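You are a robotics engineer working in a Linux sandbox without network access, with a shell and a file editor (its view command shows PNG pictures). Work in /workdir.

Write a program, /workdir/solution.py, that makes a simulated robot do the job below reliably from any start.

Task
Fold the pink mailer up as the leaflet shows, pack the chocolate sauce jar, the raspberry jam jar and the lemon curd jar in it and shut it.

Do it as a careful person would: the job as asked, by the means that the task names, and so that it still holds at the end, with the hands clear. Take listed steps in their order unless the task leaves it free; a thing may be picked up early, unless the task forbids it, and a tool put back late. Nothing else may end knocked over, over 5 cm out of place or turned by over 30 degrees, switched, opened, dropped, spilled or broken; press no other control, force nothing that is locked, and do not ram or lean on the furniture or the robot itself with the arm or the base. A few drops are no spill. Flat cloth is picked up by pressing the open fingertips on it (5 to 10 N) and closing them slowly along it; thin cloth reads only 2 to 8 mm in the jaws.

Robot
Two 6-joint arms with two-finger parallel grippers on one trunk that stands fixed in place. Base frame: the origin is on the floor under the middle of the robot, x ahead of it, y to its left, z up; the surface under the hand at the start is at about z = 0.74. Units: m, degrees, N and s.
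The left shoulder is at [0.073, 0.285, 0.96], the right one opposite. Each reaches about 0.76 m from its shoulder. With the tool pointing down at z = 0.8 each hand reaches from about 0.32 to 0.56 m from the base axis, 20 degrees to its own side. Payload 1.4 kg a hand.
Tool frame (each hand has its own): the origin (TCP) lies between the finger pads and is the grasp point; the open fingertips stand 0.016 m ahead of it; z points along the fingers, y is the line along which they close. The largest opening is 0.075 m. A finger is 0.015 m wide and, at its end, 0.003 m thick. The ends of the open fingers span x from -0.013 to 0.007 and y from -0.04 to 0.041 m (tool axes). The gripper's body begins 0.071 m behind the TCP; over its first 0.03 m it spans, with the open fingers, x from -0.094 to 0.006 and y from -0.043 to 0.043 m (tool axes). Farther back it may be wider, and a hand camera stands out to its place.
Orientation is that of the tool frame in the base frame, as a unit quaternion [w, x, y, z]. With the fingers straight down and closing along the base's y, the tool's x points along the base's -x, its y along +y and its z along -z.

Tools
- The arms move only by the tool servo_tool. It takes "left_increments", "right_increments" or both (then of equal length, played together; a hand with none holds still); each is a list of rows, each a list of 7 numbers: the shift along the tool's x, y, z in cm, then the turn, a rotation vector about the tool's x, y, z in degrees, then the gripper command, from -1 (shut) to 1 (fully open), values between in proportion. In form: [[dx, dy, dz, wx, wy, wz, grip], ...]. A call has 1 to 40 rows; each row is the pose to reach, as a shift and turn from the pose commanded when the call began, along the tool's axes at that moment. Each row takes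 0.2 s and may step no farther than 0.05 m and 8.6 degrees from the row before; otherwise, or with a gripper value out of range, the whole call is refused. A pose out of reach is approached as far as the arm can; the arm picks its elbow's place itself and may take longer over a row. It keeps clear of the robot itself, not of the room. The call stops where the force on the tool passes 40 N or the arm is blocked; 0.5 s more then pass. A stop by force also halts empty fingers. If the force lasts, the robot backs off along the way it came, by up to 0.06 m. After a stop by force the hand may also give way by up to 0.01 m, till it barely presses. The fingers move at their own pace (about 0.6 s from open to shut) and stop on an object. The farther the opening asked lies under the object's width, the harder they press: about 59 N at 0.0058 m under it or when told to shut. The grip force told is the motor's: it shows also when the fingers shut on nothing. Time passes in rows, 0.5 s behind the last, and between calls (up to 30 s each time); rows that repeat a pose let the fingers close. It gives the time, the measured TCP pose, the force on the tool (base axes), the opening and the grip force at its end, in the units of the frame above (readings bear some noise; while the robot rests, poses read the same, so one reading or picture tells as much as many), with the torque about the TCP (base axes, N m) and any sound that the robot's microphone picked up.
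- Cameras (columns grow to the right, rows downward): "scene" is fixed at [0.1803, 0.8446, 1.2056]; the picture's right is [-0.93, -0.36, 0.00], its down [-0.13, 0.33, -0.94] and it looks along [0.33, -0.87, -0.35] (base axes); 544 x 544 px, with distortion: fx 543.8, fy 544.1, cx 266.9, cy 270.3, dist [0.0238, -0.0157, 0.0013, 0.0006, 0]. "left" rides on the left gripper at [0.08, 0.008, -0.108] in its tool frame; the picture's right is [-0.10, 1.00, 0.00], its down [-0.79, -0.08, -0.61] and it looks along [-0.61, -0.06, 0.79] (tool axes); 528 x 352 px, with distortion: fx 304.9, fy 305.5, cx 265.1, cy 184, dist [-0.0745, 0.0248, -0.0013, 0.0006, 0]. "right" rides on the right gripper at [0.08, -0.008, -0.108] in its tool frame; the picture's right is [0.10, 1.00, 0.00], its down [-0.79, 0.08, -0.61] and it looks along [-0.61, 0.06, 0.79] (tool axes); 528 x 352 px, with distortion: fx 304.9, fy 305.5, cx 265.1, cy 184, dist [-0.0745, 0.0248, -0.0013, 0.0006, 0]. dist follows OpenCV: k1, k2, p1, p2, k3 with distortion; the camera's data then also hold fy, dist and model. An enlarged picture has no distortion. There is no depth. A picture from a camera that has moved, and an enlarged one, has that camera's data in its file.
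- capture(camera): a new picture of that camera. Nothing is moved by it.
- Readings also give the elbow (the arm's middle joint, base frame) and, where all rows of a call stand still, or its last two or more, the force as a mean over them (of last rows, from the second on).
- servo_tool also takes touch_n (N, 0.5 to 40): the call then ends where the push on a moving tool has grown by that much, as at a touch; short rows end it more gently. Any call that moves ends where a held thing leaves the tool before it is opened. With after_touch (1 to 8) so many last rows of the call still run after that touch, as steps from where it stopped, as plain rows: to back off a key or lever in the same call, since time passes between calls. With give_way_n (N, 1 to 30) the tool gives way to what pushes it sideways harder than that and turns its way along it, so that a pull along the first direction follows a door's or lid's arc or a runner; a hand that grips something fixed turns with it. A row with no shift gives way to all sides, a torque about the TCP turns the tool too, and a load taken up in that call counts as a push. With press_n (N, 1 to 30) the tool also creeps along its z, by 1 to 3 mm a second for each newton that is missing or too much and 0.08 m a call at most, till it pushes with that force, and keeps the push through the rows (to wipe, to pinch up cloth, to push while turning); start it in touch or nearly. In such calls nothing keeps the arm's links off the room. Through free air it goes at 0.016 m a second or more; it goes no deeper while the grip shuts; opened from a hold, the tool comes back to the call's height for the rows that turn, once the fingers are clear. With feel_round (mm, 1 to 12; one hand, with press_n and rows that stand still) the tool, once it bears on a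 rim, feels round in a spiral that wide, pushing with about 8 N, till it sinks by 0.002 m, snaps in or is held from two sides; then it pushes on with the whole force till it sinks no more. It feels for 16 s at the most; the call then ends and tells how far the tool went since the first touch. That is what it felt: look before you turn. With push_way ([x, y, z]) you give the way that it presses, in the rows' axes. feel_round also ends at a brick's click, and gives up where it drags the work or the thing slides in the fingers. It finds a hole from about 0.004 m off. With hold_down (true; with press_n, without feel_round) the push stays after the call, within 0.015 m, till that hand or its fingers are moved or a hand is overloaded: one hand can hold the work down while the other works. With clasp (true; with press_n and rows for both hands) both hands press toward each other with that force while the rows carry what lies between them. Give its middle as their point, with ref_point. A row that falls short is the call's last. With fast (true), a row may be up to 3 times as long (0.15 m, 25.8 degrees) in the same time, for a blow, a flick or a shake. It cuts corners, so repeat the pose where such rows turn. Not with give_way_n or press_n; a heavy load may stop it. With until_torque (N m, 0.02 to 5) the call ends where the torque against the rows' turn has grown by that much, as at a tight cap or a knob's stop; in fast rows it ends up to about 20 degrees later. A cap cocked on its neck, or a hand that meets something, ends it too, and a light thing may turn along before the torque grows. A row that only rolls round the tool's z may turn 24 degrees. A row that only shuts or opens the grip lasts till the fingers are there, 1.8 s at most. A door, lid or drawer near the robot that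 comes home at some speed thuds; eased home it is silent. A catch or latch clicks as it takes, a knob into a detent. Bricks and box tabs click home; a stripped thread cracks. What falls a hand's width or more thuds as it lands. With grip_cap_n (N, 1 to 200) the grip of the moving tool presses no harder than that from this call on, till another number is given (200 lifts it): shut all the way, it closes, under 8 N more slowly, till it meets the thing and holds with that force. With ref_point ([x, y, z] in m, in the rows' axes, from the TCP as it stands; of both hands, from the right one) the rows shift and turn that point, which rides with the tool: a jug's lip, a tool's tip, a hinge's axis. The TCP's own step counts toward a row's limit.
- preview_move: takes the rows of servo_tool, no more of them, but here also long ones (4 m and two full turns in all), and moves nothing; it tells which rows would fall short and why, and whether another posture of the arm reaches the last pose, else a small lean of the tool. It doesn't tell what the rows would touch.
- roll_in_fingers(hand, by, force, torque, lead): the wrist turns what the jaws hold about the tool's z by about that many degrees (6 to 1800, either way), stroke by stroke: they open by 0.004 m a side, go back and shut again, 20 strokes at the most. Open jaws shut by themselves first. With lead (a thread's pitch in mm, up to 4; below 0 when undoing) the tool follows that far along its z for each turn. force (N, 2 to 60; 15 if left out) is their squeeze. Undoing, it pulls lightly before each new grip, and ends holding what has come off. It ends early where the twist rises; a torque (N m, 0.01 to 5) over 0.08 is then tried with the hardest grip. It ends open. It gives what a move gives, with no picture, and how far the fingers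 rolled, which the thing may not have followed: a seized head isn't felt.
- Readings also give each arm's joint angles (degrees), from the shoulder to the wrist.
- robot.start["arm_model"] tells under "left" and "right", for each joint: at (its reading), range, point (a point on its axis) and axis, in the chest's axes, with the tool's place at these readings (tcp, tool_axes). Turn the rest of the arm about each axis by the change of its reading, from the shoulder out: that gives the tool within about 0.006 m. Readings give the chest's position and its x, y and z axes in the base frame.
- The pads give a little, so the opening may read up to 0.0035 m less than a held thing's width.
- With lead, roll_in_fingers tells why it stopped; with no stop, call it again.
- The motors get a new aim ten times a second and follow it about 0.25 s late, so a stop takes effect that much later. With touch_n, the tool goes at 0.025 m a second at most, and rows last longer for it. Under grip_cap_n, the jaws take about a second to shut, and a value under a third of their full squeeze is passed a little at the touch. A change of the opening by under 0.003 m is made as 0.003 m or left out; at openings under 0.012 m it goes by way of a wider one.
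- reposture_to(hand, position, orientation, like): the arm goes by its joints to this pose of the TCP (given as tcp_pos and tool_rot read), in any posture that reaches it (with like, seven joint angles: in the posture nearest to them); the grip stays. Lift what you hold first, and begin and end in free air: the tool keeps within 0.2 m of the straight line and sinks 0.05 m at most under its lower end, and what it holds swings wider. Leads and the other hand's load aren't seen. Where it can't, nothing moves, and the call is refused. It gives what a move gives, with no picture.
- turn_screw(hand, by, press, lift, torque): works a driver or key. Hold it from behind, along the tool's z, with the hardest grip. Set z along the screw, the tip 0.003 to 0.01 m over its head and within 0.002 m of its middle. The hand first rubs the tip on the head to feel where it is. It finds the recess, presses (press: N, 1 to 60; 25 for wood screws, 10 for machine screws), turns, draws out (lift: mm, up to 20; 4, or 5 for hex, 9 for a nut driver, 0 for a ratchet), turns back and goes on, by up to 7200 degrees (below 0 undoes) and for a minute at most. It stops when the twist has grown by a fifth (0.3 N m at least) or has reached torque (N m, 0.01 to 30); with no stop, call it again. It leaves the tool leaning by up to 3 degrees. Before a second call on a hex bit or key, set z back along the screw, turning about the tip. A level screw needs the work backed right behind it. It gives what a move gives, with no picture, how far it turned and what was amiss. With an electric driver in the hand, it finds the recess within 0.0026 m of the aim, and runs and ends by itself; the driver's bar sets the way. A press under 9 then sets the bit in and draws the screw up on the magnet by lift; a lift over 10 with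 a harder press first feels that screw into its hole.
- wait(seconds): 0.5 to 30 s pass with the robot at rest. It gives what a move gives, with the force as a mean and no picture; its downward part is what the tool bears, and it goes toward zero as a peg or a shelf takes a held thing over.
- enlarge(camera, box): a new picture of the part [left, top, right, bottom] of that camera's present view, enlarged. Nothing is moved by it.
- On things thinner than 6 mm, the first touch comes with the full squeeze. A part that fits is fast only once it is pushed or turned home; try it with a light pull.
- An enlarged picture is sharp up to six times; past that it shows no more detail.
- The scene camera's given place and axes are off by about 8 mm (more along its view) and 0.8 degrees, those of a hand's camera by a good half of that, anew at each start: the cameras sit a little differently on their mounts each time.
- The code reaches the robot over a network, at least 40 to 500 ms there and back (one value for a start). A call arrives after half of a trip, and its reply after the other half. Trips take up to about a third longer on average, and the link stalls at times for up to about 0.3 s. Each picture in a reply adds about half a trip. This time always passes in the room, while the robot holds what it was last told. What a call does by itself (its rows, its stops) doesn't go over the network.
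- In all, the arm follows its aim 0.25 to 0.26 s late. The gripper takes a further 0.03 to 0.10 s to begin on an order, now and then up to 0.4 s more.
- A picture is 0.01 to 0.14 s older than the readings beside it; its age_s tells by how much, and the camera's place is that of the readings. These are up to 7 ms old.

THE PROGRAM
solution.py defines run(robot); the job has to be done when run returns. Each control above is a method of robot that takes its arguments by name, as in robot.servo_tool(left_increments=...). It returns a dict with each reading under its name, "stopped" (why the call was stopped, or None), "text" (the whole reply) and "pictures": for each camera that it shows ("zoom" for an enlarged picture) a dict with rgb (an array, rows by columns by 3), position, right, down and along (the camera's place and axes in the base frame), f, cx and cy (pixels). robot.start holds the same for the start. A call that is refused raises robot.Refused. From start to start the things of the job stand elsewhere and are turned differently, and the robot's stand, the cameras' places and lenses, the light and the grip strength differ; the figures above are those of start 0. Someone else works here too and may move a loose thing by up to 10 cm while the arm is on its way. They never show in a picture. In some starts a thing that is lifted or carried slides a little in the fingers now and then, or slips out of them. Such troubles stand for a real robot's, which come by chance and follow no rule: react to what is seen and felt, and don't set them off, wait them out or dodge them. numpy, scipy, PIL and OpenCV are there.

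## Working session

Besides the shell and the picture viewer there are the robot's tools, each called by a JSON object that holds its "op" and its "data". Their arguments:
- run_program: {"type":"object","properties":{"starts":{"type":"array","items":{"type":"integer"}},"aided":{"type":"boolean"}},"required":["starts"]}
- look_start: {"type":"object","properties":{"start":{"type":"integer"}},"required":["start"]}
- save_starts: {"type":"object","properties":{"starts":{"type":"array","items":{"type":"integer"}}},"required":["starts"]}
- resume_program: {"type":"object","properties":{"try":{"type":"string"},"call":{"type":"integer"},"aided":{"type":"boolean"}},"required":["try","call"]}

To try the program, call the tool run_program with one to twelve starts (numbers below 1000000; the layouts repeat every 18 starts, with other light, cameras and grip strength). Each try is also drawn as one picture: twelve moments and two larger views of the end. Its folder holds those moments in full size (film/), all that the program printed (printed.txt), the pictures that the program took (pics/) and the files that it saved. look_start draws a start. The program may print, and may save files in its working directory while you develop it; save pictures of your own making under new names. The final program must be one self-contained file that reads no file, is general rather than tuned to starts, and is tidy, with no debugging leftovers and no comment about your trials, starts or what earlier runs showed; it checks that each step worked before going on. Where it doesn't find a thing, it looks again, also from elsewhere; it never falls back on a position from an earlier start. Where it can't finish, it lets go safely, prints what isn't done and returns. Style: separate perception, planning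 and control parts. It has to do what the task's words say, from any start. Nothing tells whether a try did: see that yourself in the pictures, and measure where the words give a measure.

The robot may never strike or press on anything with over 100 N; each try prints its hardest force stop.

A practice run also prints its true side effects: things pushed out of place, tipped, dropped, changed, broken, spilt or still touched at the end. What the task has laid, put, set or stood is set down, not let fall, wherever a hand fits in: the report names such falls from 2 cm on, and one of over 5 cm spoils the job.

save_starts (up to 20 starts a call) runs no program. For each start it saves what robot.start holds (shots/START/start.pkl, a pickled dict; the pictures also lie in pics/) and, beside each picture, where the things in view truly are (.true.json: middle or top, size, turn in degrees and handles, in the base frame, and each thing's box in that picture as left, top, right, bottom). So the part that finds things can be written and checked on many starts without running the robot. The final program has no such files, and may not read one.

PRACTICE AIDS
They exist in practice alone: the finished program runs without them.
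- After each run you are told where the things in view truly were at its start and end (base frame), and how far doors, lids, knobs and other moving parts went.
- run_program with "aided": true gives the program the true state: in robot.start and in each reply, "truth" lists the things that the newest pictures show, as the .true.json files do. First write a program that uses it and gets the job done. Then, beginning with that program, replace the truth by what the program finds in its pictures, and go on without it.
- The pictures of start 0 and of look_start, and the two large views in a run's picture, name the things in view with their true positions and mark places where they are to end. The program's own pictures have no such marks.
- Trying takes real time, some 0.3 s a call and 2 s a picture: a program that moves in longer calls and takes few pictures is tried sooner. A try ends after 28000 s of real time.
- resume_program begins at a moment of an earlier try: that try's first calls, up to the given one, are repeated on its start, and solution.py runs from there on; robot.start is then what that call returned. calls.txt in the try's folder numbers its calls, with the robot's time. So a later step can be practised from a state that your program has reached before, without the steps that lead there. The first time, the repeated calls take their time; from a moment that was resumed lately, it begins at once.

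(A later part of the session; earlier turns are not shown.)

```bash
cd /workdir; wc -l dev/*.py; cat solution.py
```

```text
    74 dev/coll.py
    83 dev/harness.py
    39 dev/kin.py
   123 dev/lib0.py
    54 dev/lib1.py
    11 dev/mont.py
   214 dev/old_s4_v1.py
   389 dev/s1_geom.py
   253 dev/s2_see.py
   158 dev/s3_ctl.py
   391 dev/s4_job.py
   139 dev/see.py
  1928 total
import sys; sys.path.insert(0,'/workdir/dev')
from harness import *
@guarded
def run(robot):
    job=begin(robot,'049_start9',454,True); cheat(job); rig=job.rig
    job.hold(RIGHT,(-97,0,67),0,12,0,50,8); g=rig.arms[RIGHT].goal
    for f in (14,20,26,10):
        rig.move({RIGHT:Goal(g.pose,None,-f*UP,g.at)},hold=2); rep(job,RIGHT,'press %d'%f)
    rig.look(RIGHT); job.lift_off(RIGHT); rep(job,RIGHT,'off'); checkpoint(job,'pressed')
    job.let_go(LEFT); job.hold(RIGHT,(-97,0,67),0,20,0,50,14); job.observe(LEFT); checkpoint(job,'held')
    job.roll_side(LEFT); rig.grip(LEFT,30); job.withdraw(LEFT,80); checkpoint(job,'left rolled')
    job.hold(LEFT,(-97,0,67),0,12,0,50,22); job.lift_off(LEFT,RIGHT); job.rest(RIGHT); job.observe(LEFT); zoom(job); checkpoint(job,'tray')
```

```bash
cd /workdir; cat dev/s1_geom.py
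```

```text
"""Fold a roll-end mailer, pack three jars in it and shut it.

Lengths are in mm and angles in degrees. The mailer's frame lies on the table under the middle of its
base: X to its right, Y toward its lid, Z up. Strokes are written for the left side (side = -1) and
mirrored for the right one (side = +1).
"""
import re

import cv2
import numpy as np
from scipy.optimize import least_squares
from scipy.spatial.transform import Rotation

# ----------------------------------------------------------------------------------------------
# Geometry
# ----------------------------------------------------------------------------------------------
UP = np.array([0., 0., 1.])
LEFT, RIGHT = -1, 1
TABLE = 740.0


def turn(vector):
    return Rotation.from_rotvec(np.array(vector, float), degrees=True).as_matrix()


def turn_of(matrix):
    return Rotation.from_matrix(matrix).as_rotvec(degrees=True)


def frame(rotation=np.eye(3), position=(0, 0, 0)):
    pose = np.eye(4)
    pose[:3, :3], pose[:3, 3] = rotation, position
    return pose


def inverse(pose):
    return frame(pose[:3, :3].T, -pose[:3, :3].T @ pose[:3, 3])


def apply(pose, points):
    return np.asarray(points, float) @ pose[:3, :3].T + pose[:3, 3]


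def nudge(pose, x):
    """The pose shifted by x[:3] and turned by x[3:6] in its own axes."""
    return pose @ frame(turn(x[3:6]), x[:3])


def difference(a, b):
    d = inverse(a) @ b
    return np.r_[d[:3, 3], turn_of(d[:3, :3])]


def between(a, b, share):
    return nudge(a, difference(a, b) * share)


def shifted(pose, shift):
    return frame(pose[:3, :3], pose[:3, 3] + shift)


def on_table(x, y, yaw):
    return frame(turn(UP * yaw), (x, y, TABLE))


def polar(angle):
    return np.array([np.cos(np.radians(angle)), np.sin(np.radians(angle))])


def norm(v):
    return np.linalg.norm(v, axis=-1)


# ----------------------------------------------------------------------------------------------
# Model of the arms
# ----------------------------------------------------------------------------------------------
UPPER_ARM, FOREARM, ELBOW_KINK, WRIST, HAND, FINGER_OFFSET = 264.1, 252.1, np.radians(13.74), 74.0, 166.3, 44.0
JOINT_LOW = np.array([-148, -88, 2, -88, 2, -118.])
JOINT_HIGH = np.array([148, 118, 175, 88, 178, 118.])
STIFFNESS = np.radians([80, 80, 80, 10, 10, 10.])       # N m per degree of the servos
FLEX = np.array([.04, .04, .04, .9, .9, .9])             # degrees per N m that the motors do not see
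OPENING = 75.0
TIP = np.array([0, 0, 16.])
FINGER = np.array([(5, 0, 16), (5, 2.4, 16), (-4, 0, 16), (-4, 2.4, 16), (5, 7, -11), (5, 22.4, -48), (5, 22.4, -71),
                   (5, 2.5, -71), (-15, 0, 4), (-45, 1.5, -27), (-94, 2.5, -57), (-94, 20, -57), (-94, 20, -71)])
FINGER_EDGES = np.concatenate([np.linspace(a, b, 28) for a, b in (
    ((5, 0, 16), (5, 0, -38)), ((5, 2.4, 16), (5, 7, -11)), ((5, 7, -11), (5, 18, -38)),
    ((-4, 0, 16), (-45, 1.5, -27)), ((-4, 2.4, 16), (-45, 9, -27)))])
FINGER_SILHOUETTE = [[(5, 59.86, -48), (5, 44.54, -11.43), (4.75, 39.88, 16), (4, 37.5, 16)],
                     [(-4, 37.5, 18.5), (-15, 36.86, 4.14), (-45, 39.04, -27)]]


def arm_base(side):
    return np.array([60.2, -300. * side, 960.])


def joints_for(side, pose):
    """Joint angles that put the tool at the pose, and the reach that is left over."""
    x, z = pose[:3, 0], pose[:3, 2]
    wrist = pose[:3, 3] - HAND * z - FINGER_OFFSET * x - arm_base(side)
    azimuth = np.arctan2(wrist[1], wrist[0])
    out = np.array([np.cos(azimuth), np.sin(azimuth), 0])
    pitch = np.arctan2(z @ out, z[2]) % (2 * np.pi)
    a, b = wrist @ out - 20 - WRIST * np.sin(pitch), wrist[2] - WRIST * np.cos(pitch)
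    bend = np.arccos(np.clip((a * a + b * b - UPPER_ARM ** 2 - FOREARM ** 2) / (2 * UPPER_ARM * FOREARM), -1, 1))
    shoulder = np.arctan2(a, b) - np.arctan2(FOREARM * np.sin(bend), UPPER_ARM + FOREARM * np.cos(bend))
    elbow = bend + ELBOW_KINK
    x0 = np.cos(pitch) * out - np.sin(pitch) * UP
    swing = np.arccos(np.clip(z[0] * out[1] - z[1] * out[0], -1, 1))
    roll = np.arctan2(np.cross(x, x0) @ z, x0 @ x)
    angles = np.degrees([-azimuth, shoulder, elbow, pitch - shoulder - elbow, swing, roll])
    return angles, UPPER_ARM + FOREARM - np.hypot(a, b)


def arm_chain(side, angles):
    """Tool pose, and a point and the direction of each joint's axis."""
    a, b, c, d, e, f = np.radians(angles)
    out, across = np.array([np.cos(a), -np.sin(a), 0]), np.array([np.sin(a), np.cos(a), 0])

    def way(pitch):
        return np.sin(pitch) * out + np.cos(pitch) * UP
    links = [arm_base(side), 20 * out, UPPER_ARM * way(b), FOREARM * way(b + c - ELBOW_KINK), WRIST * way(b + c + d), np.zeros(3)]
    points = np.cumsum(links, axis=0)
    x0, z = way(b + c + d + np.pi / 2), np.sin(e) * way(b + c + d) - np.cos(e) * across
    x = np.cos(f) * x0 + np.sin(f) * np.cross(x0, z)
    pose = frame(np.c_[x, np.cross(z, x), z], points[5] + HAND * z + FINGER_OFFSET * x)
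    return pose, points, np.array([-UP, across, across, across, -x0, -z])


def joint_torques(points, axes, at, force):
    return (axes * np.cross((at - points) / 1000, force)).sum(1)


def gravity_torques(side, angles):
    pose, p, axes = arm_chain(side, angles)
    masses = [(1.3, (p[1] + p[2]) / 2), (1.0, (p[2] + p[3]) / 2), (.45, (p[3] + p[4]) / 2),
              (.35, p[4] + 20 * pose[:3, 2]), (.65, p[4] + pose[:3, :3] @ (10, 0, 75))]
    return sum(joint_torques(p, axes, at, -9.81 * mass * UP) * (np.arange(6) <= k + 1) for k, (mass, at) in enumerate(masses))


def comfort(side, pose):
    """How far the pose keeps from the arm's limits; below 0 it is out of reach."""
    angles, slack = joints_for(side, pose)
    return min(slack / 3, (angles - JOINT_LOW).min(), (JOINT_HIGH - angles).min())


def hand_rotation(head, pitch=0, roll=0):
    """head: where the hand's camera looks, from X; pitch points the fingers that way, roll to the left of it."""
    return turn(UP * head) @ turn((roll, 0, 0)) @ turn((0, -pitch, 0)) @ np.diag([-1., 1, -1])


class Goal:
    """A true tool pose, an opening (None: as it is) and a force that the tool's point `at` is to exert there."""

    def __init__(self, pose, jaw=None, force=(0, 0, 0), at=TIP):
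        self.pose, self.jaw, self.force, self.at = pose, jaw, np.array(force, float), np.array(at, float)


def finger_tip(which, opening):
    return np.array([0, which * opening / 2, 16])


# ----------------------------------------------------------------------------------------------
# Model of the mailer
# ----------------------------------------------------------------------------------------------
CARD = 3.0


def blank_panels():
    """name -> (parent, hinge point, hinge direction, cut lines, outline), all in the flat blank."""
    def mirrored(points):
        return [(-x, y) for x, y in points]

    def flipped(points):
        return [(x, -y) for x, y in points]

    def strip(x, y0, y1):
        return [(x, y0), (x, y1), (-x, y1), (-x, y0)]
    notch = [(11 * c, -119.3 + 11 * s) for c, s in polar(np.linspace(0, 180, 7)).T]
    lip = [(100, -119.3), *notch, (-100, -119.3)]
    tuck = [(86.6, 229.3), (86.7, 262), (85, 269.6), (80.5, 276.5), (73.2, 281.5), (65.5, 283.2)]
    tuck += mirrored(tuck)[::-1]
    slot = [(93.9, 17.5), (93.9, 41.5), (99, 41.5), (99, 17.5), (93.9, 17.5)]
    slots = [slot, mirrored(slot), flipped(slot), flipped(mirrored(slot))]
    ear = [(100, -116.5), (126, -115), (151.3, -101), (151.3, -63.2), (147.7, -59.6), (100, -59.6)]
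    outer = [(103.3, 56.2), (108.5, 57.6), (166.3, 57.6)]
    top = [(166.3, 53.6), (173, 53.3)]
    inner = [(173, 53.3), (233, 50.4), (233, 40.8), (236, 38.3), (236, 20.6), (233, 18.4)]
    inner += flipped(inner)[::-1]
    wing = [(92.1, 121.7), (100.5, 122.7), (108.6, 126.1), (118.2, 132.8), (128, 142.7), (138.6, 157), (145, 167.2),
            (145, 201.8), (92.1, 221)]
    panels = {'base': (None, (0, 0), (1, 0), slots, strip(103.3, -56.5, 56.5)),
              'front': ('base', (0, -56.5), (-1, 0), [lip], [(100, -56.5), *lip, (-100, -56.5)]),
              'back': ('base', (0, 56.5), (1, 0), [], strip(100, 56.5, 119.4)),
              'lid': ('back', (0, 119.4), (1, 0), [], strip(92.1, 119.4, 229.3)),
              'tuck': ('lid', (0, 229.3), (1, 0), [tuck], tuck)}
    for side in (LEFT, RIGHT):
        sided = mirrored if side == LEFT else list
        for name, parent, x, cuts, outline in (
                ('front ear', 'front', 100, [ear], ear),
                ('back ear', 'back', 100, [flipped(ear)], flipped(ear)),
                ('outer wall', 'base', 103.3, [outer, flipped(outer)], outer + flipped(outer)[::-1]),
                ('wall top', part(side, 'outer wall'), 166.3, [top, flipped(top)], top + flipped(top)[::-1]),
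                ('inner wall', part(side, 'wall top'), 173, [inner], inner),
                ('wing', 'lid', 92.1, [wing], wing)):
            panels[part(side, name)] = (parent, (side * x, 0), (0, -side), [sided(c) for c in cuts], sided(outline))
    return panels


def part(side, name=''):
    return ('left ' if side == LEFT else 'right ') + name


PANELS = blank_panels()
NAMES = list(PANELS)
MAP_ORIGIN = np.array([250, 130])


def panel_map():
    """Half-millimetre raster of the flat blank that holds each panel's number."""
    numbers = np.full((860, 1000), -1, np.int32)
    shapes = [(PANELS[name][4], k) for k, name in enumerate(NAMES)] + [(slot, -1) for slot in PANELS['base'][3]]
    for outline, number in shapes:
        cv2.fillPoly(numbers, [np.round((np.array(outline) + MAP_ORIGIN) * 2).astype(np.int32)], number)
    return numbers


PANEL_MAP = panel_map()


def panel_at(xy):
    cell = np.clip(np.round((xy + MAP_ORIGIN) * 2).astype(int), 0, np.array(PANEL_MAP.shape[::-1]) - 1)
    return PANEL_MAP[cell[..., 1], cell[..., 0]]


def rim_samples():
    """Points along all cut edges: panel number, place, direction of the edge, outward direction."""
    rows = []
    for number, name in enumerate(NAMES):
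        for cut in PANELS[name][3]:
            for a, b in zip(np.array(cut[:-1], float), np.array(cut[1:], float)):
                length = norm(b - a)
                along = (b - a) / length
                out = np.array([along[1], -along[0]])
                if panel_at((a + b) / 2 + 1.2 * out) == number:
                    out = -out
                count = round(length / 3) if length > 4 else 0
                rows += [(number, *(a + (b - a) * (k + .5) / count), 0, *along, 0, *out, 0) for k in range(count)]
    rows = np.array(rows)
    return rows[:, 0].astype(int), rows[:, 1:4], rows[:, 4:7], rows[:, 7:10]


def face_samples(step):
    grid = np.stack(np.meshgrid(np.arange(-240, 241, step), np.arange(-115, 290, step), [0.]), -1).reshape(-1, 3)
    numbers = panel_at(grid[:, :2])
    return numbers[numbers >= 0], grid[numbers >= 0]


RIM_PANEL, RIM_POINT, RIM_ALONG, RIM_OUT = rim_samples()
FACE_PANEL, FACE_POINT = face_samples(12)


def panel_frames(angles):
    """For each panel, the pose that takes it from the flat blank to its place in the mailer's frame."""
    frames = {'base': frame(position=UP * CARD / 2)}
    for name in NAMES[1:]:
        parent, point, axis = PANELS[name][:3]
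        rotation, point = turn(np.array([*axis, 0.]) * angles.get(name, 0.)), np.array([*point, 0.])
        frames[name] = frames[parent] @ frame(rotation, point - rotation @ point)
    return np.array([frames[name] for name in NAMES])


def placed(frames, numbers, points):
    return np.einsum('nij,nj->ni', frames[numbers, :3, :3], points) + frames[numbers, :3, 3]


def in_sight(frames, eye, points, numbers):
    """Which points are not hidden from the eye by a panel other than their own."""
    eyes = np.einsum('pji,pj->pi', frames[:, :3, :3], eye - frames[:, :3, 3])[:, None]
    local = np.einsum('pji,pnj->pni', frames[:, :3, :3], points[None] - frames[:, None, :3, 3])
    crosses = local[..., 2] * eyes[..., 2] < 0
    share = eyes[..., 2] / np.where(crosses, eyes[..., 2] - local[..., 2], 1)
    hit = panel_at(eyes[..., :2] + (local[..., :2] - eyes[..., :2]) * share[..., None])
    each = np.arange(len(frames))[:, None]
    return ~(crosses & (hit == each) & (each != numbers)).any(0)


class Mailer:
    """What is believed about the mailer: where it lies and how far each crease is folded."""
    tilt = np.eye(4)

    def __init__(self, place, angles=(), tilt=np.eye(4)):
        self.place, self.tilt = np.array(place, float), tilt
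        self.angles = dict(dict.fromkeys(NAMES[1:], 0.), **dict(angles))

    @property
    def pose(self):
        return on_table(*self.place) @ self.tilt

    def but(self, angles):
        return Mailer(self.place, {**self.angles, **angles}, self.tilt)

    def tipped(self, pivot, rotation):
        rotation = turn(rotation)
        return Mailer(self.place, self.angles, frame(rotation, pivot - rotation @ pivot))

    def point(self, name, flat):
        """Where a point of a panel is in the mailer's frame."""
        return apply(panel_frames(self.angles)[NAMES.index(name)], flat)

    def hand(self, side, point, head, pitch=0, roll=0, at=TIP):
        """Tool pose that puts the tool's point `at` on a point, all as written for the left side."""
        if side == RIGHT:
            point, head, roll, at = np.multiply(point, (-1, 1, 1)), 180 - head, -roll, np.multiply(at, (1, -1, 1))
        rotation = hand_rotation(head, pitch, roll)
        return self.pose @ frame(rotation, point - rotation @ at)

    def against(self, side, name, flat, head, pitch=0, roll=0, force=0, jaw=0, at=TIP):
        """Goal at which the fingers, with their point `at` by a panel's point, bear on its outer face."""
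        number = NAMES.index(part(side, name) if part(side, name) in NAMES else name)
        panel = self.pose @ panel_frames(self.angles)[number]
        pose = self.hand(side, self.local(side, apply(panel, (-side * flat[0], flat[1], 0))), head, pitch, roll, at)
        fingers = np.concatenate([(FINGER_EDGES + (0, jaw / 2, 0)) * (1, which, 1) for which in (1, -1) if which * at[1] * side <= 0])
        points = apply(inverse(panel) @ pose, fingers)
        depth = points[panel_at(points[:, :2]) == number, 2].max(initial=0) + CARD / 2
        return Goal(shifted(pose, -depth * panel[:3, 2]), jaw, force * panel[:3, 2], np.multiply(at, (1, -side, 1)))

    def cloud(self):
        frames = panel_frames(self.angles)
        return apply(self.pose, np.r_[placed(frames, FACE_PANEL, FACE_POINT), placed(frames, RIM_PANEL, RIM_POINT)])

    def vector(self, side, vector):
        return self.pose[:3, :3] @ np.multiply(vector, (-side, 1, 1))

    def local(self, side, point):
        return apply(inverse(self.pose), point) * (-side, 1, 1)


# ----------------------------------------------------------------------------------------------
# Planning of transfers
# ----------------------------------------------------------------------------------------------
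JAR_RADIUS, JAR_HEIGHT = 22., 39.


def block(xs, ys, zs):
    return [(x, y, z) for x in xs for y in ys for z in zs]


def filled(corners):
    """Points all through a convex solid."""
    corners = np.array(corners, float)
    return np.concatenate([np.linspace(a, b, int(norm(b - a) / 18) + 2) for k, a in enumerate(corners) for b in corners[:k]])


FINGER_SOLID = filled(FINGER)
HAND_SOLID = np.r_[filled(block((-94, 6), (-43, 43), (-71, -101))), filled(block((-72, -16), (-28, 28), (-101, -200))),
                   filled(block((72, 102), (-22, 22), (-100, -135)))]


def hand_points(opening):
    finger = FINGER_SOLID + (0, opening / 2, 0)
    return np.r_[finger, finger * (1, -1, 1), HAND_SOLID]


class Skyline:
    """Height map of what stands on the table, grown by a margin."""
    CELL, ORIGIN, SHAPE, MARGIN = 5., np.array([0, -700]), (180, 280), 20

    def __init__(self, points=np.zeros((0, 3)), floor=0):
        heights = np.full(self.SHAPE, TABLE + floor, np.float32)
        np.maximum.at(heights, self.cells(points), points[:, 2] + self.MARGIN)
        self.heights = cv2.dilate(heights, cv2.getStructuringElement(cv2.MORPH_ELLIPSE, (9, 9)))

    def cells(self, points):
        return tuple(np.clip(np.round((points[:, :2] - self.ORIGIN) / self.CELL).astype(int), 0, np.array(self.SHAPE) - 1).T)

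    def lack(self, pose, opening):
        """How far the hand has to rise from the pose to be above everything."""
        points = apply(pose, hand_points(opening))
        return (self.heights[self.cells(points)] - points[:, 2]).max()

    def route(self, side, angles, pose, opening):
        """Poses from the joint angles to above the pose, in one arc over what lies between."""
        way = [arm_chain(side, q)[0] for q in np.linspace(angles, joints_for(side, pose)[0], 9)]
        heights = np.array([p[2, 3] for p in way])
        needed = np.pad(heights + [self.lack(p, opening) for p in way], 1, 'edge')
        needed = np.maximum(heights, np.max([needed[:-2], needed[1:-1], needed[2:]], axis=0))
        arc = np.minimum(np.maximum.accumulate(needed), np.maximum.accumulate(needed[::-1])[::-1])
        return [shifted(p, UP * rise) for p, rise in zip(way, arc - heights)]
```

```bash
cd /workdir; cat dev/s3_ctl.py
```

```text
from s2_see import *

# ----------------------------------------------------------------------------------------------
# Control
# ----------------------------------------------------------------------------------------------
TRIM_LIMIT = np.array([3, 3, 3, 8, 8, 8.])


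class Trouble(Exception):
    """A step did not go as it should."""


def as_goals(path):
    return [goal if isinstance(goal, Goal) else Goal(goal) for goal in (path if isinstance(path, list) else [path])]


class Arm:
    """One soft arm: turns true poses and forces into commands, and readings into true poses."""

    def __init__(self, side, start):
        self.side, self.name = side, part(side).strip()
        self.offset, self.trim, self.astray = np.zeros(6), np.zeros(6), False
        self.read(start)
        self.command, self.jaw, self.goal = self.reading, OPENING, Goal(self.reading)
        self.mount = self.nominal_mount = inverse(self.reading) @ camera_pose(start['pictures'][self.name])

    def read(self, reply):
        w, x, y, z = reply[self.name + '_tool_rot']
        self.reading = frame(Rotation.from_quat([x, y, z, w]).as_matrix(), np.array(reply[self.name + '_tcp_pos']) * 1000)
        self.opening = reply[self.name + '_gripper_width'] * 1000
        self.load = np.array(reply[self.name + '_contact_force'])
        self.moment = np.array(reply[self.name + '_moment'])

    @property
    def angles(self):
        read, asked = joints_for(self.side, self.reading)[0], joints_for(self.side, self.command)[0]
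        return read + self.offset + FLEX * (gravity_torques(self.side, read) - STIFFNESS * (asked - read))

    @property
    def pose(self):
        return arm_chain(self.side, self.angles)[0]

    def miss(self, at=TIP):
        """From the tool's point to where the goal wants it."""
        return apply(self.goal.pose, at) - apply(self.pose, at)

    def aim(self, goal):
        angles = joints_for(self.side, goal.pose)[0]
        torque = joint_torques(*arm_chain(self.side, angles)[1:], apply(goal.pose, goal.at), goal.force)
        sag = FLEX * (gravity_torques(self.side, angles) - torque)
        return arm_chain(self.side, np.clip(angles - self.offset - sag + torque / STIFFNESS + self.trim, JOINT_LOW, JOINT_HIGH))[0]

    def learn(self, gain=1.):
        """Integral action: lean further toward the goal by what is still missing."""
        missing = joints_for(self.side, self.goal.pose)[0] - self.angles
        self.trim = np.clip(self.trim + gain * missing, -TRIM_LIMIT, TRIM_LIMIT)


class Rig:
    """Both arms and their cameras."""

    def __init__(self, robot):
        self.robot = robot
        self.arms = {side: Arm(side, robot.start) for side in (LEFT, RIGHT)}

    def move(self, paths, step=30, swing=7, hold=0, **options):
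        """Take each hand through its goals, together, in rows of `step` mm and `swing` degrees."""
        paths = {side: as_goals(path) for side, path in paths.items()}
        aims = []
        for k in range(max(map(len, paths.values()))):
            aims.append({})
            for side, path in paths.items():
                arm = self.arms[side]
                arm.goal = path[min(k, len(path) - 1)]
                jaw = aims[k - 1][side][1] if k else arm.jaw
                aims[k][side] = (arm.aim(arm.goal), jaw if arm.goal.jaw is None else arm.goal.jaw)
        rows = aims + aims[-1:] * hold
        while rows:
            rows = self.spaced(rows, step, swing)
            rows = rows[self.play(rows[:40], options):]

    def spaced(self, aims, step, swing):
        rows = [{side: (self.arms[side].command, None) for side in aims[0]}]
        for aim in aims:
            last = rows[-1]
            spans = np.array([difference(last[side][0], aim[side][0]) for side in aim])
            count = int(np.ceil(max(norm(spans[:, :3]).max() / step, norm(spans[:, 3:]).max() / swing, .5) - .02))
            rows += [{side: (between(last[side][0], pose, (i + 1) / count), jaw) for side, (pose, jaw) in aim.items()} for i in range(count)]
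        return rows[1:]

    def play(self, rows, options):
        """Run one call; tells how many of its rows are done."""
        increments = {self.arms[side].name + '_increments':
                      [[*map(float, difference(self.arms[side].command, row[side][0]) / (10, 10, 10, 1, 1, 1)),
                        float(np.clip(2 * row[side][1] / OPENING - 1, -1, 1))] for row in rows] for side in rows[0]}
        reply = self.robot.servo_tool(**increments, **options)
        stopped, short = reply['stopped'] or '', False
        for side, arm in self.arms.items():
            arm.read(reply)
            if side in rows[0]:
                arm.command, arm.jaw = rows[-1][side]
            if stopped and (side in rows[0] or 'force' in stopped):
                arm.command = arm.reading
            elif arm.name + ' hand out of reach' in reply['text']:
                arm.astray = short = True
        if 'left the tool' in stopped:
            return min(int(re.search(r'row (\d+)', stopped)[1]), max(len(rows) - 1, 1))
        if stopped or short:
            raise Trouble(stopped or 'a pose was out of reach')
        return len(rows)

    def anchor(self, side, pose):
        """Command an absolute pose, after the robot has cut a move short by an unknown amount."""
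        arm = self.arms[side]
        x, y, z, w = map(float, Rotation.from_matrix(pose[:3, :3]).as_quat())
        arm.read(self.robot.reposture_to(hand=arm.name, position=(pose[:3, 3] / 1000).tolist(), orientation=[w, x, y, z]))
        arm.command, arm.astray = pose, False

    def settle(self, sides, within=1.2, tries=3):
        """Work off what the joints' friction left of the way to the goals."""
        for _ in range(tries):
            late = [side for side in sides if norm(self.arms[side].miss()) > within]
            if not late:
                break
            for side in late:
                self.arms[side].learn(.9)
            self.move({side: self.arms[side].goal for side in late}, hold=1)

    def reach(self, paths, within=1.2, **options):
        for side in paths:
            self.arms[side].trim = np.zeros(6)
        self.move(paths, hold=1, **options)
        self.settle(list(paths), within)

    def follow(self, side, goals, gain=.7, **options):
        """Go through goals one by one against a load, leaning into it as far as it takes."""
        for goal in as_goals(goals):
            self.arms[side].learn(gain)
            self.move({side: goal}, **options)

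    def grip(self, side, jaw, squeeze=200):
        goal = self.arms[side].goal
        self.move({side: Goal(goal.pose, jaw, goal.force, goal.at)}, grip_cap_n=squeeze)

    def travel(self, paths, skyline):
        """Go over the skyline to each path's first goal, and on."""
        routes = {}
        for side, path in paths.items():
            arm, goals = self.arms[side], as_goals(path)
            arm.trim = np.zeros(6)
            way = skyline.route(side, arm.angles, goals[0].pose, max(arm.jaw, goals[0].jaw or 0))
            routes[side] = [Goal(way[0])] + [Goal(pose, goals[0].jaw) for pose in way[1:]] + goals
        self.move(routes, step=45, swing=8)

    def look(self, side):
        arm = self.arms[side]
        picture = self.robot.capture(camera=arm.name)['pictures'][arm.name]
        return View(picture, arm.pose @ arm.mount, arm.mount, arm.opening)
```

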